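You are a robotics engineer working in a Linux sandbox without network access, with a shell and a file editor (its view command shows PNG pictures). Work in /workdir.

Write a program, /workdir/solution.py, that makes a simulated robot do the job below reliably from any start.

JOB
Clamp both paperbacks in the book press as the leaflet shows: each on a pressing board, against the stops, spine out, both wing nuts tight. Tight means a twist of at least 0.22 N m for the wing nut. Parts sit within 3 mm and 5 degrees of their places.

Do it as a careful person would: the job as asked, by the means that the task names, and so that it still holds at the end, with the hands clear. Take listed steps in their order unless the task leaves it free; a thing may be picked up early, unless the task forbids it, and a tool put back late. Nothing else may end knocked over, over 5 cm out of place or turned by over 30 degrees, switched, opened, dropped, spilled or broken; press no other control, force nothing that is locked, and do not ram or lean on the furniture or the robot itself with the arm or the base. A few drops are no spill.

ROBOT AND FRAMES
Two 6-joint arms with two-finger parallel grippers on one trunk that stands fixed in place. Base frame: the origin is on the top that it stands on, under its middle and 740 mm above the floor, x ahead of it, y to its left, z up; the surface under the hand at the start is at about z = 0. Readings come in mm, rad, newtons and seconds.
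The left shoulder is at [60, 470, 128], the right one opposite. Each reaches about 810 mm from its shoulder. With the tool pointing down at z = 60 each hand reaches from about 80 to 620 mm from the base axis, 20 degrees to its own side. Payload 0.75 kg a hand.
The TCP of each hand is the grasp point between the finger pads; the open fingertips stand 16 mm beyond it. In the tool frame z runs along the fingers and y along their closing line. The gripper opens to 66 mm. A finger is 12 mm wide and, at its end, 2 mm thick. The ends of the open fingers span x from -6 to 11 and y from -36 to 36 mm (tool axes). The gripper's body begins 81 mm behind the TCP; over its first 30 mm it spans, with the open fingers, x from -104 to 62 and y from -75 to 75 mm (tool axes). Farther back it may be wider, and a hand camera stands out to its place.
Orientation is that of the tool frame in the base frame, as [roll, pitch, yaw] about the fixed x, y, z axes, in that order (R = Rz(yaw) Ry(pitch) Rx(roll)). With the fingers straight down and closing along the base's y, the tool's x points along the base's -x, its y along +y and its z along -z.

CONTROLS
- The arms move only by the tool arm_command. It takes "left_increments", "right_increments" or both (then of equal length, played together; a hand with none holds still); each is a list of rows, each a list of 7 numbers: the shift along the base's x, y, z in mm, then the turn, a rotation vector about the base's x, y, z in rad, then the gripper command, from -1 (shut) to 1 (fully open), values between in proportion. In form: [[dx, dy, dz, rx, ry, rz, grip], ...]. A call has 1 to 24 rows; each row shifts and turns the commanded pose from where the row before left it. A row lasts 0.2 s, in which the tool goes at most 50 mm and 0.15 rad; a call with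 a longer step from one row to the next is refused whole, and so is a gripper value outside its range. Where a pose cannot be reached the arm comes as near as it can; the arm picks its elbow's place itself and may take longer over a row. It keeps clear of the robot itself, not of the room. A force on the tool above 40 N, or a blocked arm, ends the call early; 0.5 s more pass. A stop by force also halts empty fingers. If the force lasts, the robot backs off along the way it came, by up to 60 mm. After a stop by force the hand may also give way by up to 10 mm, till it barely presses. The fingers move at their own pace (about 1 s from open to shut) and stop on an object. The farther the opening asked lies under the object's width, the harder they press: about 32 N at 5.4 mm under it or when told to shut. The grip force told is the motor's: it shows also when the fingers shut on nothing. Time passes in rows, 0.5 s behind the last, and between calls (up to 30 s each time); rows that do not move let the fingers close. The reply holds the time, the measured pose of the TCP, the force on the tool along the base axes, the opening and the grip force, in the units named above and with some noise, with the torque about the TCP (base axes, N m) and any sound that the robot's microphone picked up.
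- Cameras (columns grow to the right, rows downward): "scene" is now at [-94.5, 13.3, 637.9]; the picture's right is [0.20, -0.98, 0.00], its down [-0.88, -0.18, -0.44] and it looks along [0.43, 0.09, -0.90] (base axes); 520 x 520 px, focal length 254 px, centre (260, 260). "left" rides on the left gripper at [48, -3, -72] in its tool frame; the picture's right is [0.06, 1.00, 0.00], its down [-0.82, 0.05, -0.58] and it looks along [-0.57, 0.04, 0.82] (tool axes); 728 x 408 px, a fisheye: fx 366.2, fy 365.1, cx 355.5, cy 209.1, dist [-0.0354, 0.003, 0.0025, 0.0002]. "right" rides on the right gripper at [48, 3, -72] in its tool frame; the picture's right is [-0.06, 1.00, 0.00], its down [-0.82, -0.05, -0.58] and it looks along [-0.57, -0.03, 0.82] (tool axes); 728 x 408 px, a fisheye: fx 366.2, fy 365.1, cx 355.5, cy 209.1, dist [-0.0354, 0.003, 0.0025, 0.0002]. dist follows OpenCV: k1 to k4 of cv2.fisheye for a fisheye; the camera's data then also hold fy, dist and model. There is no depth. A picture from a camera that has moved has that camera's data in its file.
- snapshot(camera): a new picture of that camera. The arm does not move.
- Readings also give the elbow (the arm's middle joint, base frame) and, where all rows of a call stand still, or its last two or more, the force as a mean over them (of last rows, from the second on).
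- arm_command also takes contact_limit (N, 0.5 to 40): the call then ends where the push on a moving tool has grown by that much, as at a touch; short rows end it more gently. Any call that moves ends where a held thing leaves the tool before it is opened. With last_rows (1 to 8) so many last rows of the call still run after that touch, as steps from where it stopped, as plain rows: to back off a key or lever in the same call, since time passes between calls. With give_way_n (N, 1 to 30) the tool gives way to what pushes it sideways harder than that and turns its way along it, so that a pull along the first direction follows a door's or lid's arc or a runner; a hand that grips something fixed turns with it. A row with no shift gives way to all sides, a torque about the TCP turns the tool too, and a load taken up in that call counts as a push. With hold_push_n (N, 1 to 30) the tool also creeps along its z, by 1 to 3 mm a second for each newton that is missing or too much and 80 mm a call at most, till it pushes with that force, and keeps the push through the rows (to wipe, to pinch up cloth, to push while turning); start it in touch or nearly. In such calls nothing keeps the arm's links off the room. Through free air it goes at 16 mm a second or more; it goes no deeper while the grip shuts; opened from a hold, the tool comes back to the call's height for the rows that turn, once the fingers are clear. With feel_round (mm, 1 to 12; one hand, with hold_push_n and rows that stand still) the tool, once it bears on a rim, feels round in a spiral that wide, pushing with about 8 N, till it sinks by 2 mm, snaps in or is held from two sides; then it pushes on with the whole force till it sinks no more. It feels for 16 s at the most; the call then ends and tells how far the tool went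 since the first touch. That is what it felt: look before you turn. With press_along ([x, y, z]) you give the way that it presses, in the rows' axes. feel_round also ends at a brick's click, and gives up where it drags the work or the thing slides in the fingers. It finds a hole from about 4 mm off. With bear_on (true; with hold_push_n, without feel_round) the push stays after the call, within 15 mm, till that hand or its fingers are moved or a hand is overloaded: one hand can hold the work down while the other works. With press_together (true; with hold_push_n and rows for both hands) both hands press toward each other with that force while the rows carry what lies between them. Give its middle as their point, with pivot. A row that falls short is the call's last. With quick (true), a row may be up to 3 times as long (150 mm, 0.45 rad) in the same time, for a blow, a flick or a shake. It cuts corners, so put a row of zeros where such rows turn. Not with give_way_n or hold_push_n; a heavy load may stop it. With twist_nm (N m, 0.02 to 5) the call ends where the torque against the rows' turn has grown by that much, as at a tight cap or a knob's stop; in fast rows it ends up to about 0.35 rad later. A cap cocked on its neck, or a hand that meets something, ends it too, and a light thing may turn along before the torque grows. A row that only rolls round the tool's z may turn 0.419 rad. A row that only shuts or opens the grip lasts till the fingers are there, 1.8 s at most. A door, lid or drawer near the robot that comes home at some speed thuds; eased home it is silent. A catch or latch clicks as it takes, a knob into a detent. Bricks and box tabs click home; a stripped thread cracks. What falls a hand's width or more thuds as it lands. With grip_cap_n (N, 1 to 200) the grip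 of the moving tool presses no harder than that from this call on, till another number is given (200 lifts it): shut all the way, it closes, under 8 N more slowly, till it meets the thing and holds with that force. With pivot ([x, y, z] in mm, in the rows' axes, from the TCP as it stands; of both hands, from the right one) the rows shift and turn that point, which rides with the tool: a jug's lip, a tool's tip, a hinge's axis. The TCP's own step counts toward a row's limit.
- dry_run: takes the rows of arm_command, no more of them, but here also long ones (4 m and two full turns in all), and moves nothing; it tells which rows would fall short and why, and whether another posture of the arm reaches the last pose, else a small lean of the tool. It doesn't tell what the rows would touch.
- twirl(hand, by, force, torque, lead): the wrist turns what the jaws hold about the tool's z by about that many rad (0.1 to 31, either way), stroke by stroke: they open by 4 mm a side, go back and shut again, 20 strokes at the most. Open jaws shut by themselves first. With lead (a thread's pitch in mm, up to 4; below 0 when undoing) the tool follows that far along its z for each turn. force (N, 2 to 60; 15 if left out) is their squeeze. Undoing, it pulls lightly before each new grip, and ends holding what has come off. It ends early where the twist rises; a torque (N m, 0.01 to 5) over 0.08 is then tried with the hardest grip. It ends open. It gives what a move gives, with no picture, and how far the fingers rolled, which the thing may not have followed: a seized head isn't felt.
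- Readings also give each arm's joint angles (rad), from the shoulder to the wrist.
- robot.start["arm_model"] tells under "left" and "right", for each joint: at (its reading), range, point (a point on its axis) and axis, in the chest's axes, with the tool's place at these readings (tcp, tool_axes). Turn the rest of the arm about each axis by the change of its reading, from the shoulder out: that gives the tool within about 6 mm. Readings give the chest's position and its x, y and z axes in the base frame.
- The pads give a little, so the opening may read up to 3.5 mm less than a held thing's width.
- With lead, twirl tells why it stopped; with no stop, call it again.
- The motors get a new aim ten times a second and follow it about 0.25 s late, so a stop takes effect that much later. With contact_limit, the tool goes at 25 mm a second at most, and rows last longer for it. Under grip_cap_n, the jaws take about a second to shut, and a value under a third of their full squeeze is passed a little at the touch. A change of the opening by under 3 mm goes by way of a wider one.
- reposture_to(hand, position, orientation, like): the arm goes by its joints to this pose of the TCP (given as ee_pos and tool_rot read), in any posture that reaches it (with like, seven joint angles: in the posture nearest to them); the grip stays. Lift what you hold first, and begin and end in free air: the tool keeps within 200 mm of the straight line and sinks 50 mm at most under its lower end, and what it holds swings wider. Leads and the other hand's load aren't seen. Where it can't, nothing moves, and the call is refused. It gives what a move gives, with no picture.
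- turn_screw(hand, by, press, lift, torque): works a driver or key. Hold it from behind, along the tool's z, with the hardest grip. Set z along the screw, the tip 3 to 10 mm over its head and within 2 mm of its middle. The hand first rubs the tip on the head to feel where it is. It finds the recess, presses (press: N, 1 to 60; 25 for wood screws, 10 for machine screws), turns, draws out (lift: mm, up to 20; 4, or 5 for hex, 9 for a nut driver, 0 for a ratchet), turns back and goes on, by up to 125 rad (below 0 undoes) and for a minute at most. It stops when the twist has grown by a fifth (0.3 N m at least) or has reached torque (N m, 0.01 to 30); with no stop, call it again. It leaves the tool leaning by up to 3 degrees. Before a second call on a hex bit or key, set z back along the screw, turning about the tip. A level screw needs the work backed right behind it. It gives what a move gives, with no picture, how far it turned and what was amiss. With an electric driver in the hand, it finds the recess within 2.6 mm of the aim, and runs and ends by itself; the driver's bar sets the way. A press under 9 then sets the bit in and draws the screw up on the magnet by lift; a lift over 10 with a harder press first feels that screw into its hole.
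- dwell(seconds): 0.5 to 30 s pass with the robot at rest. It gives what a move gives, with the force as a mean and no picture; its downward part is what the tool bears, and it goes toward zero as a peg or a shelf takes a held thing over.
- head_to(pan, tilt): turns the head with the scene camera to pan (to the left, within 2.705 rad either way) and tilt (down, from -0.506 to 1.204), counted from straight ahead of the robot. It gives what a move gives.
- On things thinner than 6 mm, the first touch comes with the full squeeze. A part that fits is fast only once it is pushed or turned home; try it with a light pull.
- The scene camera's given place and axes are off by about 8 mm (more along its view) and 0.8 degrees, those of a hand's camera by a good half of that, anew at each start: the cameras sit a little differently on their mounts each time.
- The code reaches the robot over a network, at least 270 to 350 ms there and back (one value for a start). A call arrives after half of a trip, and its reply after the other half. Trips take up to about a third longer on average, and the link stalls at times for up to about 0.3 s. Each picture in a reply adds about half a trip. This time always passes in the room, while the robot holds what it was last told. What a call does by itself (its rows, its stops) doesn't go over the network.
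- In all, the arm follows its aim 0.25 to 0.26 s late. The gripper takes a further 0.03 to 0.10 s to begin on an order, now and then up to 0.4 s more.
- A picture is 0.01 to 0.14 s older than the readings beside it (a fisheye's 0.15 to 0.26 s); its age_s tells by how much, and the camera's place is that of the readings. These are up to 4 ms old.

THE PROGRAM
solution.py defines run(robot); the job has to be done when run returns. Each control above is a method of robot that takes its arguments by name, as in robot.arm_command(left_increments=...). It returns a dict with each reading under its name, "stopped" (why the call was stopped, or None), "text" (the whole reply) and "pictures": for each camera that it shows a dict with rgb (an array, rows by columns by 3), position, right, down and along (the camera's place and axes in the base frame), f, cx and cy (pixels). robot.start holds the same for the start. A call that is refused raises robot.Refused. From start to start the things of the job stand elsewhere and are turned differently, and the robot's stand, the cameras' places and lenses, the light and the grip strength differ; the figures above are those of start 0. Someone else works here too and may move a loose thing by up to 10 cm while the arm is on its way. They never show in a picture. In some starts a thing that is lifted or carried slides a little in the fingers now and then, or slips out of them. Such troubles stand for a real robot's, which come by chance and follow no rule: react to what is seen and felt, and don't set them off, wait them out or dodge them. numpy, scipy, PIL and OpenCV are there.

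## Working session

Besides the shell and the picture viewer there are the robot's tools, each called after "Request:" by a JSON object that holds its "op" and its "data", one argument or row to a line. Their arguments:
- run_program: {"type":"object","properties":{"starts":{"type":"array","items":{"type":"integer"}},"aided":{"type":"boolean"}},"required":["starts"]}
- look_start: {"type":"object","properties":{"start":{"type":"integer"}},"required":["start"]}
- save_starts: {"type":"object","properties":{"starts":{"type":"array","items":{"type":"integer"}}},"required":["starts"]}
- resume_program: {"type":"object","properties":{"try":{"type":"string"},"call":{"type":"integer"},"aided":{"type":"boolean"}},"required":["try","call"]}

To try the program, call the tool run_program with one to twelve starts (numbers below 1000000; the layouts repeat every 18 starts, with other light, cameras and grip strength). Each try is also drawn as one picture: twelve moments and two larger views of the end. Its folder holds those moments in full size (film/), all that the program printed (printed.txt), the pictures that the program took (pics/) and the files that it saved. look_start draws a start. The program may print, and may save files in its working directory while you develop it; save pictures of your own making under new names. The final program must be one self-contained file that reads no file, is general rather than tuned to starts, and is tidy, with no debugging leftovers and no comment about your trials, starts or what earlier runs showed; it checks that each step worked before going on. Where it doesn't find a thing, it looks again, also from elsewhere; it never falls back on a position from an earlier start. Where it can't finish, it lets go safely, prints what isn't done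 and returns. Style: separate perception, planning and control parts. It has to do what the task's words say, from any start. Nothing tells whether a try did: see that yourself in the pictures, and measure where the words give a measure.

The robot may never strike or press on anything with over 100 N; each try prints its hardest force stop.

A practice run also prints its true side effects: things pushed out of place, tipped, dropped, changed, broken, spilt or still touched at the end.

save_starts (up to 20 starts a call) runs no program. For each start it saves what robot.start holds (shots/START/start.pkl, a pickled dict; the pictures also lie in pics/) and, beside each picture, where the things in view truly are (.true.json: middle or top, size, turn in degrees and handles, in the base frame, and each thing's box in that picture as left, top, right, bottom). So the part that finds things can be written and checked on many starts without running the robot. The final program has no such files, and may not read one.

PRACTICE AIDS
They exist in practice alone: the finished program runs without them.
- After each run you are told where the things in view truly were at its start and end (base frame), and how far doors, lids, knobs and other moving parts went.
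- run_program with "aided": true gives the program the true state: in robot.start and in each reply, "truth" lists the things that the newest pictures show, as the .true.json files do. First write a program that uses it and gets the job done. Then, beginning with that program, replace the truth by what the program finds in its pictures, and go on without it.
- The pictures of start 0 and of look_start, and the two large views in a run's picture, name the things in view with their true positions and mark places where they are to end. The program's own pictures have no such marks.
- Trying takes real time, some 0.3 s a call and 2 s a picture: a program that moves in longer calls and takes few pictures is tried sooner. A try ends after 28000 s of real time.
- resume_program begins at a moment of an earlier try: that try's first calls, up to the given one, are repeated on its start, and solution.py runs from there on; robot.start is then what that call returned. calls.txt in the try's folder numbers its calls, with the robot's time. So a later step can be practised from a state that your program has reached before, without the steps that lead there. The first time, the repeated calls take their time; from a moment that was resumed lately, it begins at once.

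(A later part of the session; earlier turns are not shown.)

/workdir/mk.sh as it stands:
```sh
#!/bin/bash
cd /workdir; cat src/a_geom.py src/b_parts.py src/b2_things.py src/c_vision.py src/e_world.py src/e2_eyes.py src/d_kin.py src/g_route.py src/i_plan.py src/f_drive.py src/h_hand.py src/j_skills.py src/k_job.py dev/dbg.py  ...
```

```bash
cd /workdir && cat src/k_job.py dev/dbg.py dev/x7.py dev/ed.py dev/mock.py dev/mock_extra.py mock.sh
```

```text
# ============================================================================
# The job
# ============================================================================

class Job(Handler):
    """The leaflet's steps."""

    def in_press(self, thing):
        return inverse(self.world.pose(self.press)) @ self.world.pose(thing)

    def on_press(self, hand, pose):
        """The tool pose that brings the held thing to a pose in the press's frame."""
        return hand.holding_at(self.world.pose(self.press) @ pose)

    def stow(self, thing, pose=None):
        """Takes a thing to lie in the press from now on."""
        self.world.place(thing, self.in_press(thing) if pose is None else pose, (1.5, 1.5, 1), 1, self.press)

    @property
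    def stack(self):
        """The press and what lies in it."""
        return [self.press] + [thing for thing, carrier in self.world.carrier.items() if carrier is self.press]

    def hole_levels(self, plate):
        return carry(self.in_press(plate), [-STUD_X * X, STUD_X * X])[:, 2]

    def fit_plate(self, plate, height):
        """Threads a board or the platen on both studs and lowers it to this height."""
        hand, seat = self.fetch(plate, lambda: plate_stops(self.world.pose(self.press), height))
        yaw = np.pi * round(yaw_of(inverse(self.world.pose(self.press)) @ seat) / np.pi)

        def goal(level, x=0.0, y=0.0, twist=0.0):
            return self.on_press(hand, flat(x, y, level, yaw + twist))

        def rub(level, centre, size, force):
            hand.trace([goal(level, *point) for point in centre + wiggle(size)], push=-force * Z)
            self.check_hold(hand, besides=self.stack)
            state(hand, goal(level), 'rub %.0f' % level); log('holes', self.hole_levels(plate), tw(self.in_press(plate)), centre)
            return self.hole_levels(plate).max()

        self.eyes.look("scene", self.press)
        for aside in (-75, 75):
            if self.planner.choose([(0, hand.name, [goal(STUD_TOP + 25, 0, aside)])], [plate], margin=10.0)[0]:
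                hand.travel(goal(STUD_TOP + 25, 0, aside))
                self.check_hold(hand, besides=self.stack)
        hand.travel(goal(STUD_TOP + 14))
        self.check_hold(hand, besides=self.stack)
        for guess in guesses():
            hand.settle(goal(STUD_TOP + 2.5, *guess), 0.6)
            reached = rub(STUD_TOP - 1, guess, 1.4, 7.0)
            if reached < STUD_TOP - 2:
                break
        require(reached < STUD_TOP - 2, f"the {plate.name} doesn't go on the studs")
        stuck = 0
        while reached > height + 2.0:
            require(stuck < 8, f"the {plate.name} sticks on the studs")
            level = max(reached - 30, THREAD_END if reached > THREAD_END - 2 else 0, height)
            if not stuck and reached > level + 3.5:
                hand.glide(goal(level), pace=4.0, touching=True, push=-2 * Z)
                self.check_hold(hand, besides=self.stack)
                state(hand, goal(level), 'lower %.0f' % level); log('holes', self.hole_levels(plate), tw(self.in_press(plate)))
            else:
                rub(max(reached - 2, height), np.zeros(3), min(1.4 + 0.4 * stuck, 2.8), 7.0 + stuck)
            before, reached = reached, self.hole_levels(plate).max()
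            stuck = stuck + 1 if reached > before - 2.5 else 0
        hand.glide(goal(reached), touching=True)
        self.let_go(hand)
        self.stow(plate, flat(0, 0, height, yaw))
        hand.lift(STUD_TOP + 35 - hand.pose[2, 3] + FINGERTIP)
        require(self.eyes.look(hand.name, plate, besides=self.stack[:-1]), f"the {plate.name} is out of sight")
        log('seated', tw(self.in_press(plate)))
        require(np.abs(self.hole_levels(plate) - height).max() < 2.5, f"the {plate.name} doesn't lie flat")

    def lay_book(self, book, height):
        """Stands a book on its fore edge on the board and lets the spine down on the lower finger."""
        hand, pose = self.fetch(book, lambda: book_stops(self.world.pose(self.press), book, height))
        tilt = angle_between(pose[:3, 2], Z)
        tilted = book_tilted(book, height, tilt)
        hand.travel(self.on_press(hand, shift(35 * Z) @ tilted @ shift(-70 * Y)))
        self.eyes.look("scene", self.press, besides=[book])
        self.check_hold(hand, besides=self.stack)
        hand.settle(self.on_press(hand, shift(18 * Z) @ tilted @ shift(-25 * Y)), 2.0, 2)
        self.check_hold(hand, besides=self.stack)
        hand.settle(self.on_press(hand, shift(6 * Z) @ tilted), 0.8)
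        self.check_hold(hand, besides=self.stack)
        hand.settle(self.on_press(hand, shift(4 * Z) @ tilted), 0.6)
        hand.glide(self.on_press(hand, tilted), pace=1.5, touching=True, push=-3 * Z)
        state(hand, self.on_press(hand, tilted), 'stood'); log('book', tw(inverse(tilted) @ self.in_press(book)))
        start, closed, press = hand.pose, hand.drive.gap, self.world.pose(self.press)
        edge = np.array([0, -BOOK_WIDTH / 2, book.shape.bounds[0, 2]])
        self.world.forget(book)
        self.stow(book, book_tilted(book, height, 0))
        hand.drive.open_to(Drive.OPEN)
        spread_by = (Drive.OPEN - closed) / 2
        support = carry(press @ tilted, edge - spread_by * Z)
        arc = np.linspace(tilt - np.arctan2(spread_by, BOOK_WIDTH), -3 / BOOK_WIDTH, 6)
        poses = [shift(carry(press @ book_tilted(book, height, angle), edge) - support) @ start for angle in arc]
        hand.glide(*poses, pace=4.0, touching=True)
        state(hand, poses[-1], 'lowered')
        hand.glide(shift(-30 * press[:3, 1]) @ poses[-1], pace=6.0)
        hand.withdraw(50)
        self.world.doubt(book, self.world.upright(book, (3, 4, 0), (0, 0, 3)))
        self.eyes.look(hand.name, book, besides=[self.press])
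        log('laid', tw(inverse(book_seat(book, height)) @ self.in_press(book)))

    def push_book(self, book, height):
        """Pushes a book's spine with both fingertips till the fore edge lies against the stops."""
        seat = book_seat(book, height)

        def misfit():
            return to_twist(inverse(seat) @ self.in_press(book))

        for _ in range(7):
            x, y, _, _, _, yaw = misfit()
            press = self.world.pose(self.press)
            name, tools = self.planner.choose(spine_pushes(press @ seat, 12 - y), [book])
            require(name, f"no hand reaches the spine of the {book.name}")
            hand, tool = self.use(name), inverse(press) @ tools[1]
            hand.drive.open_to(Drive.OPEN)
            hand.travel(press @ shift(0, y - 25, 55) @ tool)
            self.world.doubt(book, self.world.upright(book, (1, 1, 0), (0, 0, 1)))
            require(self.eyes.look(name, book, besides=self.stack[:-1]), f"the {book.name} is out of sight")
            x, y, _, _, _, yaw = misfit()
            log('before push', tw(inverse(seat) @ self.in_press(book)))
            if abs(x) < 2 and y > -1.5 and abs(yaw) < 1.5 * DEG:
                return
            press, touch = self.world.pose(self.press), min(y, 0) - 33 * abs(yaw)
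            stop = 0.4 * y if y < -9 and abs(x) > 1 else 1.0
            across = np.clip(-x, -0.45 * (stop - y), 0.45 * (stop - y))
            hand.settle(press @ shift(0, touch - 7, 0) @ tool, 1.2, 3)
            side = (inverse(press) @ hand.pose - tool)[0, 3]
            hand.glide(press @ shift(side, y, 0) @ tool, press @ shift(side + across, stop, 0) @ tool, pace=2.5, touching=True)
            state(hand, press @ shift(side + across, stop, 0) @ tool, 'pushed')
            hand.glide(shift(-10 * press[:3, 1]) @ hand.pose)
            self.world.values[book] = shift(x + across, min(stop, 0), 0) @ seat
            self.world.doubt(book, self.world.upright(book, (2, 2, 0), (0, 0, 2)))
        raise Trouble(f"the {book.name} doesn't come to its place")


import time,pickle
np.set_printoptions(suppress=True,precision=1,linewidth=190)
_log=open('log.txt','w');_t0=time.time();_S={}
def log(*a):
    print('[%3d]'%_S.get('n',0),*a,file=_log);_log.flush()
def tw(T): return to_twist(T)*[1,1,1,1/DEG,1/DEG,1/DEG]
_call=Link.call
def _c(self,control,**k):
    r=_call(self,control,**k);_S['n']=_S.get('n',0)+1;_S['link']=self
    if r.get('stopped'): log('STOPPED',control,r['stopped'])
    for w in('thud','click','crack','sound'):
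        if w in r.get('text',''): log('SOUND',[l for l in r['text'].split('\n') if w in l]);break
    if r.get('truth'): _S.setdefault('truth',{}).update({n:[t for t in r['truth'] if t['name']==n] for n in{t['name'] for t in r['truth']}})
    return r
Link.call=_c
def truth(name):
    return [(t['centre'],t['yaw'],t['tilt']) for t in _S.get('truth',{}).get(name,[])]
_pic=Eyes.picture
def _p(self,name,**k):
    p=_pic(self,name,**k);p.n=_S['n'];p.k=_S['k']=_S.get('k',0)+1;p.over=p.data['rgb'][:,:,::-1].copy();return p
Eyes.picture=_p
def _draw(p,shape,T,col,screens=()):
    s=Sighting(p,shape,T,screens)
    for x in s.pixels[s.clear]: cv2.circle(p.over,tuple((x*8).round().astype(int)),6,col,-1,cv2.LINE_AA,3)
    cv2.imwrite('ov_%04d_%s.jpg'%(p.n,p.name),p.over[::-1,::-1] if p.name!='scene' else p.over,[1,88])
_match=match
def match(picture,shape,expected,cov,screens=()):
    f=_match(picture,shape,expected,cov,screens)
    if _S.get('record'):
        with open('matches.pkl','ab') as o: pickle.dump(dict(n=picture.n,k=picture.k,name=picture.name,clear=np.packbits(picture.clear>0),white=_S['job'].eyes.white[picture.name],what=_S.get('what'),colour=shape.colour,expected=expected,cov=cov,screens=[(a.boxes,b) for a,b in screens],pose=f.pose,share=f.share,count=f.count,contrast=f.contrast),o)
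    _S.setdefault('fits',[]).append(f);return f
_see=Eyes.see
def _s(self,p,thing,**k):
    _S['what']=thing.name;w=self.world;rel=w.relation(p.name,p,thing);P0=w.pose(thing);_S['fits']=[];sc=self.screens(p,[thing]);cov=w.covariance.copy()
    f=_see(self,p,thing,**k);g=f or _S['fits'][0]
    c2=w.covariance;w.covariance=cov;chi=w.weigh(g,rel)[2];w.covariance=c2
    _draw(p,thing.shape,g.pose,(0,0,255) if f else (255,0,255),sc)
    _S['what']=None;P=w.pose(thing);mid=shift(thing.shape.bounds.mean(0))
    log(' see',p.name,thing.name,'OK' if f else 'FAIL',' '.join('(%d %.2f %.2f)'%(x.count,x.share,x.contrast) for x in _S['fits']),'chi %.0f'%chi,'d',tw(inverse(rel[0]@mid)@g.pose@mid),'at',(P@mid)[:3,3],'yaw %.1f'%(yaw_of(P)/DEG),'up',P[:3,2]/DEG,('held %s'%tw(_S['job'].grasps[w.holder(thing)].pose@w.values[thing]) if w.holder(thing) else ''))
    return f
Eyes.see=_s
def state(h,goal=None,tag=''):
    d=h.drive;P=h.pose
    log(tag,h.name,'at',P[:3,3],('err %s %s'%(P[:3,3]-goal[:3,3],rotation_of(P@inverse(goal))/DEG) if goal is not None else ''),'F',d.read('contact_force'),'T',np.array2string(d.read('torque'),precision=2),'gap',d.gap,d.read('grasp_force'))
def calib(w):
    for h in HANDS: log(h,'off',w.values[h,'offsets']/DEG,'sd',np.sqrt(np.diag(w.covariance)[w.slots[h,'offsets']])/DEG,'mount',tw(inverse(MOUNTS[h])@w.values[h,'mount']),'slack',tw(w.values[h,'slack']))
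    log('scene',tw(w.values['scene']))

_leg=Planner.next_leg
def _l(self,thing,targets,grasps,between=()):
    t=time.process_time();r=_leg(self,thing,targets,grasps,between)
    log('PLAN',thing.name,'places',len(between),'%.1fs'%(time.process_time()-t),r and (r.hand,'grasp',[i for i,g in enumerate(thing.grasps) if g is r.grasp],'final' if r.final else 'via',tw(r.stop.poses[0])))
    return r
Planner.next_leg=_l
def everything(j): return [j.press,j.leaflet]+j.boards+j.books+[j.platen]+j.nuts
def save(j,tag):
    E=everything(j);k=lambda x:E.index(x) if isinstance(x,Thing) else x;w=j.world
    d=dict(values={k(a):v for a,v in w.values.items()},slots={k(a):v for a,v in w.slots.items()},cov=w.covariance,carrier={k(a):k(b) for a,b in w.carrier.items()},last=w.last,
      drives={h:(x.aim,x.sag,x.opening,x.lead) for h,x in w.drives.items()},readings={a:v for a,v in j.link.readings.items() if a!='truth'},white=j.eyes.white,grasps={h:tuple(g) for h,g in j.grasps.items()},n=_S['n'],extra=_S.get('extra'))
    pickle.dump(d,open('%s.pkl'%tag,'wb'));log('SAVED',tag,'call',_S['n'])
def load(robot,path):
    d=pickle.load(open(path,'rb'))
    class R:
        start={**d['readings'],**{k:v for k,v in robot.start.items() if k!='pictures'},'pictures':pickle.load(open('/workdir/shots/0/start.pkl','rb'))['pictures']}
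        def __getattr__(s,n): return getattr(robot,n)
    j=Job(R());E=everything(j);k=lambda x:E[x] if isinstance(x,int) else x;w=j.world
    w.values={k(a):v for a,v in d['values'].items()};w.slots={k(a):v for a,v in d['slots'].items()};w.covariance=d['cov'];w.carrier={k(a):k(b) for a,b in d['carrier'].items()};w.last=d['last']
    for h,x in w.drives.items():
        x.aim,x.sag,x.opening,x.lead=d['drives'][h];log(h,'joint diff',(x.joints-np.array(d['readings'][h+'_joint angles'])[x.arm.used])*1000)
    j.eyes.white=d['white'];j.grasps={h:Grasp(*g) for h,g in d['grasps'].items()};_S['n']=d['n'];_S['job']=j;_S['extra']=d.get('extra')
    return j

_follow=Drive.follow
def _fo(self,path,touching=False,**k):
    q0=self.joints;r=_follow(self,path,touching,**k)
    if _S.get('record'):
        with open('drive.pkl','ab') as o: pickle.dump(dict(n=_S['n'],hand=self.hand,q0=q0,goal=np.array(path[-1]),before=np.array(path[max(-2,-len(path))]),q=self.joints,aim=self.aim,sag=self.sag,touching=touching,F=self.read('contact_force'),T=self.read('torque'),tool=self.arm.tool(self.joints),screws=self.arm.screws(self.joints),held=getattr(_S['job'].world.held(self.hand),'name',None)),o)
    return r
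Drive.follow=_fo
import traceback
def run(robot):
    j=_S['job']=Job(robot)
    _S['record']=type(robot).__name__!='Mock'
    try:
        j.calibrate();calib(j.world);save(j,'cal');level=BED
        for i in range(2):
            j.fit_plate(j.boards[i],level);level+=BOARD_THICK;save(j,'board%d'%i)
            j.lay_book(j.books[i],level);j.push_book(j.books[i],level);level+=2*j.books[i].shape.bounds[1,2];save(j,'book%d'%i)
        j.fit_plate(j.platen,level);save(j,'platen');calib(j.world)
    except Exception:
        log(traceback.format_exc());print(traceback.format_exc()[-400:])
def sub(path,*pairs):
    s=open(path).read()
    for a,b in zip(pairs[::2],pairs[1::2]):
        assert s.count(a)==1,(path,a,s.count(a));s=s.replace(a,b)
    open(path,'w').write(s)
def between(path,a,b,new):
    s=open(path).read();i=s.index(a);j=s.index(b,i) if b else len(s);open(path,'w').write(s[:i]+new+s[j:])
import sys;args=sys.argv[1:];__name__='x'
exec(open('/workdir/dev/plan_test.py').read())
VERB=args and args[0]=='-v'
if VERB:
    args=args[1:]
    def log(*a): print(*a)
class Mock:
    Refused=Exception
    def __init__(s,k):
        s.start=pickle.load(open(f'/workdir/shots/{k}/start.pkl','rb'));s.r={a:b for a,b in s.start.items() if a!='pictures'};s.k=k;s.rows=0;s.calls=0
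        s.arm={h:Kinematics(s.r['arm_model'][h],s.r['chest position']) for h in HANDS}
        s.T={h:s.arm[h].tool(np.array(s.r[h+'_joint angles'])[s.arm[h].used]) for h in HANDS}
    def arm_command(s,**k):
        s.calls+=1
        for h in HANDS:
            rows=k.get(h+'_increments',[]);assert len(rows)<=24
            for r in rows:
                s.rows+=1;assert np.linalg.norm(r[:3])<=50 and np.linalg.norm(r[3:6])<=.419,r
                T=turn(r[3:6])@s.T[h];T[:3,3]=s.T[h][:3,3]+r[:3];s.T[h]=T
                q,sp=s.arm[h].solve(T)
                if sp<0 or s.arm[h].room(q)<0: print('  OUT OF REACH',h,sp,q,sys._getframe(5).f_code.co_name)
                s.r[h+'_joint angles']=list(np.insert(q,2,0));g=33*(r[6]+1)
                if g<1:
                    j=_S['job'];w=j.world;th=w.held(h)
                    g=j.grasps[h].width if th else min([(np.dot((1,60),separation(w.pose(t)@x.pose,T)),x.width) for t in w.things for x in t.grasps])[1]
                s.r[h+'_finger_gap']=g
        return dict(s.r)
    def reposture_to(s,**k): return dict(s.r)
    def head_to(s,**k): return dict(s.r)
    def dwell(s,**k): return dict(s.r)
    def snapshot(s,camera): s.calls+=1;return dict(stopped=None,pictures=s.start['pictures'])
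Drive.BAND=Drive.BAND*1e-6
class FP:
    def __init__(s,n): s.name=n;s.given_pose=np.eye(4)
Eyes.picture=lambda s,n,**k:(s.link.call('snapshot',camera=n),FP(n))[1];Eyes.see=lambda s,p,t,**k:True;Eyes.check_fingers=lambda s,h:True
def _f(s,p,things):
    j=_S['job'];E=everything(j)
    for t in things:
        if t not in s.world.values: s.world.place(t,_S['w0'].values[_S['E0'][E.index(t)]],1,1)
Eyes.find=_f
def find_leaflet(p,c): return _S['w0'].values[_S['E0'][1]]
def save(*a):pass
if os.path.exists('/workdir/dev/mock_extra.py'): exec(open('/workdir/dev/mock_extra.py').read())
for k in map(int,args):
    j0,bare=make(k);_S['w0']=j0.world;_S['E0']=everything(j0);Eyes.bare_table=lambda s,p:bare
    m=Mock(k);t=time.time();run(m);print('start',k,'calls',m.calls,'rows',m.rows,'%.0fs'%(time.time()-t),flush=True)
_route=Router.route
def _r(s,hand,goal,**k):
    r=_route(s,hand,goal,**k)
    if r is None:
        d=s.world.drives[hand];end=s.world.joints_for(hand,goal)[0];print(' start',d.joints/DEG,'end',end/DEG,goal[:3,3])
        obs=s.obstacles(beside=hand);names=[t.name for t in s.world.things if not s.world.holder(t)]+['hand','fore','mast']
        for h in(0,260,380):
            up,down=np.vstack(s.way_out(hand,s.world.tool(hand),h,130)),np.vstack(s.way_out(hand,goal,h,130))[::-1];path=np.vstack([up,np.linspace(up[-1],down[0],30),down]);o=''
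            for q in path[::4]:
                L=s.limbs(hand,q,d.gap,s.load(hand));c=[(clearance(*l,*ob),i,n) for i,l in enumerate(L) for ob,n in zip(obs,names)]+[(lowest(*l)-25,i,'floor') for i,l in enumerate(L)]
                c=min(c);o+=' %d:%d%s'%(c[0],c[1],c[2][:3]) if c[0]<26 else ' .'
            print('  ',h,'jump %.2f %.2f'%(np.abs(np.diff(up,axis=0)).max(),np.abs(np.diff(down,axis=0)).max()),o)
    return r
Router.route=_r
#!/bin/bash
export OMP_NUM_THREADS=1 OPENBLAS_NUM_THREADS=1
(python /workdir/dev/mock.py 0 1 2 3 4 5 6 7 8 > /tmp/a.txt 2>&1 & python /workdir/dev/mock.py 9 10 11 12 13 14 15 16 17 > /tmp/b.txt 2>&1; wait); cat /tmp/a.txt /tmp/b.txt
```

```bash
cd /workdir && ./mk.sh dev/x7.py && ls runs | tail -8
```

```text
011_start1
011_start2
012_start10
012_start2
012_start3
012_start7
013_start10
014_start10
```

Request:
{"op": "run_program", "data": {
  "starts": [0,1,7,10]
}}

```text
start 0: the program ran to its end; ended at 411 s after 171 calls; force stops 0; side effects: none; picture: runs/015_start0/film.png
truly, at the start (base frame, mm): press base middle [178.0, 136.0, 67.0], turned -178.0 degrees; pressing board middle [237.0, 388.0, 27.0], turned -94.0 degrees; green paperback middle [348.0, -121.0, 61.0], turned -93.0 degrees; pressing board middle [355.0, 379.0, 27.0], turned -94.0 degrees; pink paperback middle [345.0, -176.0, 61.0], turned -93.0 degrees; press platen middle [201.0, -199.0, 43.0], turned -93.0 degrees; wing nut middle [300.0, -273.0, 20.0], turned 11.0 degrees; wing nut middle [396.0, -305.0, 20.0], turned -133.0 degrees; press parts holder middle [289.0, -204.0, 15.0], turned -93.0 degrees; book press leaflet middle [556.0, -6.0, 133.0], turned -93.0 degrees; chalk packet middle [630.0, -385.0, 70.0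], turned -93.0 degrees; eraser packet middle [630.0, -385.0, 42.0], turned -88.0 degrees; staple packet middle [630.0, -385.0, 14.0], turned -91.0 degrees; book pocket packet middle [610.0, -505.0, 85.0], turned -88.0 degrees; board rest middle [296.0, 384.0, 11.0], turned -94.0 degrees; carbon paper packet middle [610.0, -505.0, 51.0], turned -91.0 degrees
truly, at the end (base frame, mm): press base middle [178.0, 136.0, 67.0], turned -178.0 degrees; pressing board middle [237.0, 388.0, 27.0], turned -94.0 degrees; green paperback middle [178.0, 142.0, 69.0], turned 92.0 degrees; pressing board middle [178.0, 136.0, 55.0], turned -178.0 degrees; pink paperback middle [345.0, -176.0, 61.0], turned -93.0 degrees; press platen middle [201.0, -199.0, 43.0], turned -93.0 degrees; wing nut middle [300.0, -273.0, 20.0], turned 11.0 degrees; wing nut middle [396.0, -305.0, 20.0], turned -133.0 degrees; board rest middle [296.0, 384.0, 11.0], turned -94.0 degrees; book pocket packet middle [610.0, -505.0, 85.0], turned -88.0 degrees; press parts holder middle [289.0, -204.0, 15.0], turned -93.0 degrees; book press leaflet middle [556.0, -6.0, 133.0], turned -93.0 degrees; carbon paper packet middle [610.0, -505.0, 51.0], turned -91.0 degrees

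  File "solution.py", line 1835, in run
    j.lay_book(j.books[i],level);j.push_book(j.books[i],level);level+=2*j.books[i].shape.bounds[1,2];save(j,'book%d'%i)
                                 ~~~~~~~~~~~^^^^^^^^^^^^^^^^^^
  File "solution.py", line 1745, in push_book
    raise Trouble(f"the {book.name} doesn't come to its place")
<run_path>.Trouble: the green paperback doesn't come to its place

start 1: the program ran to its end; ended at 641 s after 272 calls; force stops 1, the hardest at 40 N; side effects: press platen is still touched; picture: runs/015_start1/film.png
truly, at the start (base frame, mm): press base middle [214.0, 77.0, 67.0], turned -13.0 degrees; pressing board middle [273.0, 468.0, 27.0], turned -107.0 degrees; green paperback middle [410.0, -85.0, 61.0], turned -90.0 degrees; pressing board middle [386.0, 434.0, 27.0], turned -107.0 degrees; pink paperback middle [410.0, -140.0, 61.0], turned -90.0 degrees; press platen middle [267.0, -170.0, 43.0], turned -90.0 degrees; wing nut middle [372.0, -249.0, 20.0], turned 60.0 degrees; wing nut middle [459.0, -239.0, 20.0], turned -152.0 degrees; press parts holder middle [355.0, -170.0, 15.0], turned -90.0 degrees; book press leaflet middle [622.0, 133.0, 133.0], turned -91.0 degrees; chalk packet middle [680.0, -335.0, 70.0], turned -93.0 degrees; eraser packet middle [680.0, -335.0, 42.0], turned -88.0 degrees; staple packet middle [680.0, -335.0, 14.0], turned -91.0 degrees; book pocket packet middle [660.0, -455.0, 85.0], turned -88.0 degrees; carbon paper packet middle [660.0, -455.0, 51.0], turned -91.0 degrees; board rest middle [329.0, 451.0, 11.0], turned -107.0 degrees
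truly, at the end (base frame, mm): press base middle [214.0, 77.0, 67.0], turned -13.0 degrees; pressing board middle [214.0, 77.0, 83.0], turned -13.0 degrees; green paperback middle [214.0, 71.0, 69.0], turned -106.0 degrees; pressing board middle [214.0, 76.0, 55.0], turned 167.0 degrees; pink paperback middle [213.0, 71.0, 96.0], turned -123.0 degrees; press platen middle [266.0, -166.0, 64.0], turned -90.0 degrees; wing nut middle [372.0, -249.0, 20.0], turned 60.0 degrees; wing nut middle [459.0, -239.0, 20.0], turned -152.0 degrees; press parts holder middle [355.0, -170.0, 15.0], turned -90.0 degrees; chalk packet middle [680.0, -335.0, 70.0], turned -93.0 degrees; eraser packet middle [680.0, -335.0, 42.0], turned -88.0 degrees
^^^^^^^^^^^^^^^^^^^^^^^^^^^^^^^^^^^^^^^^^^^^^^^^^^^^^^^^^^^^^^^^^^^^^^^^^^^^^^^^^^^^^^^
  File "solution.py", line 1404, in go
    raise Trouble(f"the {self.name} hand was stopped: {stopped}")
<run_path>.Trouble: the left hand was stopped: stopped in row 4 (left hand): the force on the tool passed its limit at 40 N (the readings are from after the stop); the commanded pose is now the measured one

start 7: the program ran to its end; ended at 639 s after 262 calls; force stops 0; side effects: none; picture: runs/015_start7/film.png
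truly, at the start (base frame, mm): press base middle [238.0, 77.0, 67.0], turned -21.0 degrees; pressing board middle [277.0, 488.0, 27.0], turned -127.0 degrees; green paperback middle [410.0, -85.0, 61.0], turned -90.0 degrees; pressing board middle [371.0, 416.0, 27.0], turned -127.0 degrees; pink paperback middle [410.0, -140.0, 61.0], turned -90.0 degrees; press platen middle [267.0, -170.0, 43.0], turned -90.0 degrees; wing nut middle [373.0, -268.0, 20.0], turned 86.0 degrees; wing nut middle [418.0, -261.0, 20.0], turned -51.0 degrees; press parts holder middle [355.0, -170.0, 15.0], turned -90.0 degrees; book press leaflet middle [600.0, 180.0, 133.0], turned -89.0 degrees; board rest middle [324.0, 452.0, 11.0], turned -127.0 degrees
truly, at the end (base frame, mm): press base middle [238.0, 77.0, 67.0], turned -21.0 degrees; pressing board middle [239.0, 76.0, 55.0], turned -21.0 degrees; green paperback middle [234.0, 72.0, 69.0], turned -50.0 degrees; pressing board middle [238.0, 77.0, 84.0], turned 159.0 degrees; pink paperback middle [234.0, 72.0, 96.0], turned -48.0 degrees; press platen middle [267.0, -170.0, 43.0], turned -90.0 degrees; press parts holder middle [355.0, -170.0, 15.0], turned -90.0 degrees; board rest middle [324.0, 452.0, 11.0], turned -127.0 degrees; book press leaflet middle [600.0, 180.0, 133.0], turned -89.0 degrees
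:
  File "solution.py", line 1835, in run
    j.lay_book(j.books[i],level);j.push_book(j.books[i],level);level+=2*j.books[i].shape.bounds[1,2];save(j,'book%d'%i)
                                 ~~~~~~~~~~~^^^^^^^^^^^^^^^^^^
  File "solution.py", line 1745, in push_book
    raise Trouble(f"the {book.name} doesn't come to its place")
<run_path>.Trouble: the pink paperback doesn't come to its place

start 10: the program ran to its end; ended at 364 s after 153 calls; force stops 0; side effects: none; picture: runs/015_start10/film.png
truly, at the start (base frame, mm): press base middle [249.0, 82.0, 67.0], turned 0.0 degrees; pressing board middle [240.0, 328.0, 27.0], turned -98.0 degrees; green paperback middle [410.0, -85.0, 61.0], turned -90.0 degrees; pressing board middle [356.0, 312.0, 27.0], turned -98.0 degrees; pink paperback middle [410.0, -140.0, 61.0], turned -90.0 degrees; press platen middle [267.0, -170.0, 43.0], turned -90.0 degrees; wing nut middle [344.0, -260.0, 20.0], turned -113.0 degrees; wing nut middle [484.0, -271.0, 20.0], turned 144.0 degrees; press parts holder middle [355.0, -170.0, 15.0], turned -90.0 degrees; book press leaflet middle [580.0, 232.0, 133.0], turned -83.0 degrees; board rest middle [298.0, 320.0, 11.0], turned -98.0 degrees; chalk packet middle [680.0, -335.0, 70.0], turned -93.0 degrees; eraser packet middle [680.0, -335.0, 42.0], turned -88.0 degrees; book pocket packet middle [660.0, -455.0, 85.0], turned -88.0 degrees; staple packet middle [680.0, -335.0, 14.0], turned -91.0 degrees; carbon paper packet middle [660.0, -455.0, 51.0], turned -91.0 degrees
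truly, at the end (base frame, mm): press base middle [249.0, 82.0, 67.0], turned 0.0 degrees; pressing board middle [240.0, 328.0, 27.0], turned -98.0 degrees; green paperback middle [248.0, 75.0, 69.0], turned -90.0 degrees; pressing board middle [249.0, 82.0, 55.0], turned 180.0 degrees; pink paperback middle [410.0, -140.0, 61.0], turned -90.0 degrees; press platen middle [267.0, -170.0, 43.0], turned -90.0 degrees; wing nut middle [344.0, -260.0, 20.0], turned -113.0 degrees; press parts holder middle [355.0, -170.0, 15.0], turned -90.0 degrees; board rest middle [298.0, 320.0, 11.0], turned -98.0 degrees; book press leaflet middle [580.0, 232.0, 133.0], turned -83.0 degrees

  File "solution.py", line 1835, in run
    j.lay_book(j.books[i],level);j.push_book(j.books[i],level);level+=2*j.books[i].shape.bounds[1,2];save(j,'book%d'%i)
                                 ~~~~~~~~~~~^^^^^^^^^^^^^^^^^^
  File "solution.py", line 1745, in push_book
    raise Trouble(f"the {book.name} doesn't come to its place")
<run_path>.Trouble: the green paperback doesn't come to its place
```

```bash
cd /workdir && for s in 0 10 7; do echo == $s; grep -E "laid|before push|pushed|stood|seated|rub|holes|lower" runs/015_start$s/log.txt | cut -c1-170; done
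```

```text
== 0
[ 53] rub 133 left at [266.3 141.9 145. ] err [-1.1  0.6 -3.1] [0.3 0.3 0.1] F [ 4.1 -4.6  0.9] T [0.28 0.2  0.05] gap 39.5 31.5
[ 53] holes [129.9 130.9] [  1.2  -0.5 130.4  -0.3  -0.3   0.1] [0. 0. 0.]
[ 55] lower 102 left at [267.4 140.8 118.1] err [-0.1 -0.6  1. ] [-0.3 -0.1  0. ] F [ 0.6 -1.3  4.8] T [0.36 0.09 0.01] gap 39.5 31.7
[ 55] holes [103.  102.7] [  0.1   0.7 102.9   0.3   0.1   0. ]
[ 57] rub 101 left at [266.7 142.3 112.5] err [-0.8  0.9 -3.7] [0.2 0.1 0. ] F [ 2.  -3.7 -3.2] T [-0.08 -0.06  0.08] gap 39.5 31.0
[ 57] holes [97.2 97.7] [ 0.8 -1.  97.5 -0.2 -0.1 -0. ] [0. 0. 0.]
[ 59] lower 68 left at [267.6 140.5  84. ] err [ 0. -1.  1.] [-0.1 -0.1 -0. ] F [1.1 1.1 6.2] T [ 0.39  0.1  -0.03] gap 39.5 31.4
[ 59] holes [68.7 68.4] [-0.   1.  68.6  0.1  0.1 -0. ]
[ 61] lower 50 left at [268.7 141.   66.9] err [ 1.  -0.3  1.6] [-0.2 -0.  -0.3] F [ 0.8 -1.4  4.3] T [ 0.4   0.06 -0.04] gap 39.5 31.5
[ 61] holes [51.6 51.5] [-1.  -0.  51.6  0.2  0.  -0.3]
[ 65] seated [-0.3 -0.5 50.7 -0.   0.2 -0.3]
[122] stood left at [175.4 188.9 130.1] err [0.6 0.9 0.5] [-0.2  0.3  0.3] F [2.3 2.2 7.1] T [-0.15  0.35 -0.38] gap 19.6 32.5
[125] lowered left at [175.9 196.7  83.6] err [0.7 0.6 1.3] [-0.3 -0.4 -0.1] F [-1.4 -2.4  7. ] T [ 0.33 -0.21  0.15] gap 66.0 0.0
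[128] laid [  0.2 -18.4   0.2   0.1  -0.3  -0.3]
[130] before push [ -0.2 -18.2  -0.    0.1  -0.1   0.1]
[133] pushed left at [174.5 208.6  76.4] err [-1.9  2.2 -3.4] [0.6 0.  0.3] F [-3.9 11.2 -0.6] T [ 0.27  0.34 -0.05] gap 66.0 0.0
[136] before push [-0.1 -3.5 -0.2  0.2  0.   0.3]
[139] pushed left at [176.3 208.2  77.5] err [-0.3  1.8 -2.4] [0.3 0.3 0.3] F [-4.6 10.8 -0.1] T [ 0.23  0.32 -0.05] gap 66.0 0.1
[142] before push [-0.2 -3.3 -0.1  0.1  0.   0.3]
[145] pushed left at [175.  208.4  78.3] err [-1.5  2.  -1.7] [0.1 0.3 0.3] F [-5.4 10.8  0.1] T [ 0.13  0.25 -0.05] gap 66.0 0.1
[148] before push [-0.  -3.2 -0.1  0.1  0.   0.3]
[151] pushed left at [174.3 208.3  78.9] err [-1.6  1.9 -1.1] [ 0.1 -0.   0.3] F [-3.9 10.2 -0.5] T [ 0.29  0.21 -0.13] gap 66.0 0.0
[154] before push [-0.3 -3.2 -0.1  0.1 -0.   0.1]
[158] pushed left at [175.5 209.1  77.4] err [-0.7  2.7 -2.6] [0.2 0.4 0.1] F [-4.7  9.1  1.2] T [ 0.25  0.27 -0.08] gap 66.0 0.0
[161] before push [-0.1 -3.1 -0.1  0.1  0.   0.1]
[164] pushed left at [174.3 208.7  74. ] err [-1.9  2.3 -6. ] [1.  0.7 0.3] F [-3.8  9.5  1.1] T [ 0.26  0.29 -0.08] gap 66.0 0.1
[167] before push [-0.1 -3.1 -0.1  0.1  0.   0.2]
[170] pushed left at [174.3 206.5  77.6] err [-1.5  0.1 -2.5] [0.3 0.  0.1] F [-3.2 12.2  0.8] T [ 0.29  0.31 -0.09] gap 66.0 0.2
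== 10
[ 57] rub 133 left at [161.4  80.8 140.8] err [-0.2  1.  -5.3] [0.5 0.2 0.2] F [ 1.6 -7.2 -1.6] T [-0.08  0.2   0.02] gap 39.9 21.7
[ 57] holes [127.7 127.1] [ -0.3   1.3 127.4   0.5   0.2   0.2] [0. 0. 0.]
[ 59] lower 102 left at [162.5  81.  115.4] err [1.  1.2 0.3] [-0.1  0.1  0.1] F [ 0.9 -5.4 11.1] T [0.42 0.21 0.04] gap 39.9 22.1
[ 59] holes [102.3 102. ] [  1.    1.3 102.1  -0.1   0.1   0.1]
[ 61] rub 100 left at [160.6  80.6 110. ] err [-0.9  0.8 -3.4] [0.4 0.1 0.1] F [-0.3 -1.7 -7. ] T [-0.53 -0.06  0.  ] gap 39.9 21.7
[ 61] holes [96.8 96.5] [-0.9  1.1 96.7  0.4  0.1  0.1] [0. 0. 0.]
[ 63] lower 67 left at [162.   79.2  79.7] err [ 0.5 -0.5 -0.4] [ 0.  0. -0.] F [-0.9 -2.7  5.3] T [0.39 0.1  0.03] gap 39.9 21.7
[ 63] holes [66.4 66.3] [ 0.5 -0.5 66.3  0.   0.  -0. ]
[ 65] lower 50 left at [161.3  79.8  64.8] err [0.1 0.3 1.5] [ 0.  -0.  -0.1] F [ 0.1  2.  11.2] T [ 0.16  0.28 -0.02] gap 39.8 21.9
[ 65] holes [51.5 51.5] [ 0.1  0.2 51.5  0.  -0.  -0.1]
[ 69] seated [ 0.1 -0.1 50.7 -0.1  0.2 -0.1]
[100] stood right at [247.8  27.3 133.8] err [0.5 0.1 1.2] [-0.1  0.3 -0.3] F [-4.3 -6.8  3.6] T [0.01 0.18 0.14] gap 19.6 22.1
[103] lowered right at [249.9  23.3  93. ] err [2.1 3.3 7.1] [ 0.6 -0.6 -0.1] F [0.9 2.2 4.6] T [0.   0.09 0.34] gap 66.1 0.1
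[106] laid [ -1.9 -11.6   0.3   0.4   0.8   1.2]
[108] before push [ -1.  -12.3  -0.2   0.5   0.4   0.8]
[112] pushed right at [252.6   9.1  79.4] err [ 1.9 -3.3 -0.4] [-0.   0.1 -0.4] F [ -7.3 -17.3  -0.5] T [ 0.3  -0.09 -0.07] gap 66.1 0.1
[115] before push [-0.6 -4.4 -0.3  0.3  0.1 -0.3]
[119] pushed right at [248.9  10.3  78.9] err [ 1. -2. -1.] [-0.3  0.1 -0.4] F [ -5.4 -18.2  -0.8] T [ 0.21 -0.02 -0.02] gap 66.1 0.1
[122] before push [-0.8 -3.2 -0.2  0.2 -0.  -0.2]
[126] pushed right at [249.8  11.4  80.1] err [ 0.9 -0.9  0.2] [-0.3 -0.1 -0.4] F [ -5.8 -17.3  -0.8] T [ 0.28 -0.06 -0.05] gap 66.1 0.1
[129] before push [-0.8 -2.7 -0.1  0.2  0.  -0.5]
[132] pushed right at [248.7  11.5  80.4] err [-1.3 -0.9  0.4] [-0.3  0.2  0.1] F [ -7.7 -17.   -1.7] T [ 0.28 -0.08 -0.12] gap 66.1 0.1
[135] before push [-0.9 -2.5 -0.1  0.1  0.  -0.3]
[139] pushed right at [251.7  11.1  78.9] err [ 2.1 -1.2 -1.2] [-0.4  0.3 -0.1] F [ -4.5 -12.6  -0.8] T [ 0.07  0.07 -0.03] gap 66.1 0.0
[142] before push [-0.6 -2.1 -0.1  0.1  0.1 -0. ]
[145] pushed right at [248.2   9.8  76.4] err [-2.2 -2.5 -3.7] [-0.6  0.3 -0.1] F [ -6.7 -16.3  -1.5] T [ 0.31 -0.07 -0.06] gap 66.1 0.0
[148] before push [-1.  -2.5 -0.1  0.1 -0.  -0.2]
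[152] pushed right at [249.9  10.7  78.6] err [ 1.5 -1.6 -1.6] [-0.4  0.2 -0.1] F [ -6.  -16.   -1.8] T [ 0.3  -0.09 -0.07] gap 66.1 0.1
== 7
[ 58] rub 133 left at [153.8 107.5 144.9] err [-0.1 -0.8 -2.3] [0.2 0.3 0.3] F [-1.4  5.3 -3.1] T [-0.34  0.14  0.09] gap 39.8 28.1
[ 58] holes [130.7 129.4] [  0.1  -0.4 130.1   0.1   0.4   0.3] [0. 0. 0.]
[ 60] lower 102 left at [154.6 106.9 120.3] err [ 0.5 -1.4  4.1] [ 0.  -0.1  0. ] F [-0.6  1.7  9.1] T [0.46 0.22 0.12] gap 39.8 28.3
[ 60] holes [106.  106.4] [  1.   -1.1 106.2   0.   -0.1   0. ]
[ 62] lower 102 left at [154.6 106.8 119.3] err [ 0.5 -1.6  3.1] [ 0.  -0.2  0. ] F [1.4 1.  8.2] T [0.45 0.22 0.05] gap 39.8 27.7
[ 62] holes [105.1 105.6] [  1.1  -1.2 105.3   0.1  -0.2   0. ]
[ 64] rub 104 left at [154.3 107.6 114.6] err [ 0.1 -0.7 -3.3] [0.4 0.2 0. ] F [-0.6  2.4 -3.1] T [-0.31  0.09 -0.01] gap 39.8 27.6
[ 64] holes [100.3  99.4] [ 0.3 -0.5 99.8  0.3  0.3  0. ] [0. 0. 0.]
[ 66] rub 98 left at [154.1 107.7 110.1] err [-0.  -0.7 -2.5] [ 0.3  0.2 -0. ] F [ 0.   1.6 -1.3] T [-0.1   0.11 -0.01] gap 39.8 27.7
[ 66] holes [95.8 94.7] [ 0.1 -0.6 95.3  0.2  0.3 -0. ] [0. 0. 0.]
[ 68] lower 66 left at [154.7 107.3  82.8] err [ 0.2 -1.1  2.7] [-0.3 -0.   0.2] F [-0.1 -1.   7.3] T [0.41 0.19 0.  ] gap 39.8 27.7
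[ 68] holes [68.5 69. ] [ 0.7 -0.7 68.8 -0.3 -0.2  0.2]
[ 70] lower 50 left at [154.9 107.1  67.7] err [ 0.2 -1.2  3.4] [ 0.1 -0.   0. ] F [0.3 2.1 8.3] T [0.45 0.07 0.  ] gap 39.8 27.8
[ 70] holes [53.4 53.3] [ 0.6 -1.  53.3  0.1  0.   0. ]
[ 72] rub 51 left at [154.3 107.6  64.8] err [-0.4 -0.8 -0.9] [0.3 0.3 0.3] F [-3.7 13.2 -2.3] T [-0.35 -0.08 -0.02] gap 39.8 28.0
[ 72] holes [50.5 49.4] [-0.2 -0.4 49.9  0.2  0.4  0.3] [0. 0. 0.]
[ 76] seated [ 0.6 -0.7 50.8  0.2  0.2  0.1]
[103] stood right at [223.7  50.7 147.5] err [-0.6  0.3  2. ] [ 0.3 -0.3 -0.1] F [-1.2 -2.9  1.5] T [ 0.18 -0.08  0.09] gap 19.5 27.7
[105] lowered right at [216.6  33.6  87.6] err [-0.4  1.9  9.9] [ 1.2 -0.6 -0.1] F [0.9 1.  5.3] T [-0.37  0.06 -0.13] gap 65.7 0.2
[108] laid [ -3.1 -22.1  -0.4   0.1  -0.1  -0.7]
[110] before push [ -2.7 -24.   -0.   -0.   -0.   -1.2]
[112] pushed right at [213.    3.   78.8] err [-0.1 -0.9 -0.9] [0.  0.2 0.3] F [ -5.2 -14.   -0.6] T [ 0.35 -0.14  0.04] gap 65.7 0.0
[115] before push [ -2.9 -13.2  -0.1   0.1  -0.    0.2]
[119] pushed right at [216.2   6.9  78. ] err [ 0.8 -0.8 -1.8] [-0.3 -0.2  0.1] F [ -6.1 -15.2  -1.6] T [ 0.32 -0.14  0.04] gap 65.7 0.2
[122] before push [-2.8 -7.7 -0.1  0.1 -0.1  0. ]
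[126] pushed right at [215.6  13.9  79.7] err [-2.2  0.4 -0.2] [-0.  -0.2  0.4] F [ -5.8 -15.3  -1.1] T [ 0.32 -0.14  0.03] gap 65.7 0.0
[129] before push [-2.1 -1.5 -0.2  0.2  0.   0.5]
[133] pushed right at [214.6  13.6  81. ] err [-1.8 -0.5  1.1] [-0.  -0.2  0.2] F [ -5.3 -14.5  -0.9] T [ 0.36 -0.15  0.03] gap 65.7 0.0
[136] before push [-1.9 -1.5 -0.2  0.1  0.   0.4]
[139] pushed right at [215.   12.9  76.8] err [ 0.1 -1.7 -3.1] [-0.2 -0.   0. ] F [ -4.2 -14.8  -0.3] T [ 0.37  0.01 -0.02] gap 65.7 0.0
[142] before push [-2.  -1.5 -0.2  0.1 -0.   0.4]
[145] pushed right at [213.7  14.3  79.4] err [-1.2 -0.4 -0.6] [-0.1 -0.   0.1] F [ -4.7 -14.1  -0.2] T [ 0.37 -0.1   0.02] gap 65.7 0.1
[148] before push [-2.  -1.4 -0.1  0.1  0.   0.4]
[173] rub 133 left at [154.3 109.9 141.7] err [-0.5  0.5 -4.9] [ 0.7 -0.1  0.1] F [ 0.1 -0.8 -1.1] T [-0.1   0.17  0.02] gap 39.4 28.2
[173] holes [128.1 127.6] [ -0.7   0.5 127.8   0.7   0.2   0.1] [0. 0. 0.]
[175] lower 102 left at [154.  109.9 115.7] err [-1.   0.4  0.1] [ 0.6 -0.1 -0.3] F [ 0.7 -3.6  6.1] T [ 0.38  0.12 -0.02] gap 39.4 27.7
[175] holes [102.1 101.6] [ -1.2  -0.3 101.8   0.6   0.2  -0.3]
[177] rub 100 left at [154.3 110.6 109.3] err [-0.7  1.2 -4.5] [ 0.7  0.  -0.1] F [1.  0.1 1.3] T [0.23 0.18 0.03] gap 39.4 27.8
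[177] holes [95.6 94.8] [-1.2  0.8 95.2  0.6  0.3 -0.1] [0. 0. 0.]
[179] lower 79 left at [154.5 109.2  93.7] err [-0.7 -0.2  0.9] [ 0.4  0.1 -0.2] F [ 0.5 -4.3  8. ] T [0.14 0.01 0.07] gap 39.4 28.6
[179] holes [79.9 79.3] [-0.6 -0.7 79.6  0.3  0.2 -0.2]
[183] seated [-0.6 -0.9 79.8  0.   0.2 -0.1]
[215] stood right at [225.3  48.8 176.2] err [-1.   0.2  1.7] [ 0.1 -0.1  0.3] F [ 3.  11.  -2.2] T [ 0.18 -0.09  0.02] gap 16.4 28.2
[217] lowered right at [218.7  33.  119.2] err [-0.3  2.2 11.7] [ 1.5 -0.5  0.1] F [0.1 1.1 5.6] T [-0.4   0.13 -0.09] gap 66.0 0.0
[220] laid [ -2.4 -16.1   0.5   0.5   0.6   0.9]
[222] before push [ -2.4 -15.2   0.4   0.4   0.5   0.7]
[224] pushed right at [214.1   7.3 105.9] err [-0.4 -0.1 -1.6] [-0.2  0.2  0.4] F [ -5.5 -14.9  -1.1] T [ 0.36 -0.17  0.05] gap 66.0 0.0
[227] before push [-2.4 -8.3  0.   0.2  0.1  0.4]
[230] pushed right at [215.9  12.8 105.7] err [ 0.1 -1.6 -1.9] [-0.2  0.3 -0.2] F [ -6.1 -14.7  -1.4] T [ 0.33 -0.15  0.05] gap 66.0 0.0
[233] before push [-2.1 -2.4  0.   0.1  0.1 -0. ]
[236] pushed right at [213.6  14.6 106.2] err [-1.5 -0.1 -1.4] [-0.2 -0.  -0.1] F [ -4.6 -14.6  -1.3] T [ 0.41 -0.06  0.  ] gap 66.0 0.2
[239] before push [-2.1 -2.5 -0.   0.1  0.1 -0.1]
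[242] pushed right at [215.   13.4 106.7] err [-0.5 -1.1 -0.9] [-0.1 -0.2  0.1] F [ -4.8 -13.4  -1.7] T [ 0.3  -0.15  0.03] gap 66.0 0.1
[245] before push [-2.1 -2.3  0.   0.1  0.   0. ]
[248] pushed right at [214.   13.8 107. ] err [-2.6 -0.3 -0.6] [ 0.  -0.1  0.2] F [ -6.1 -14.   -1.2] T [ 0.35 -0.09  0.01] gap 66.0 0.0
[251] before push [-2.1 -2.4  0.   0.1  0.1 -0.1]
[254] pushed right at [216.1  13.2 106.5] err [-0.4 -0.9 -1.1] [-0.   0.2 -0.3] F [ -4.4 -14.5  -1.8] T [ 0.35 -0.18  0.02] gap 66.0 0.1
[257] before push [-2.  -2.4  0.   0.1  0.1 -0.1]
[261] pushed right at [215.   14.7 105.8] err [-0.7  0.2 -1.8] [ 0.1 -0.  -0. ] F [ -5.1 -14.2  -1.7] T [ 0.32 -0.07 -0.01] gap 66.0 0.1
```

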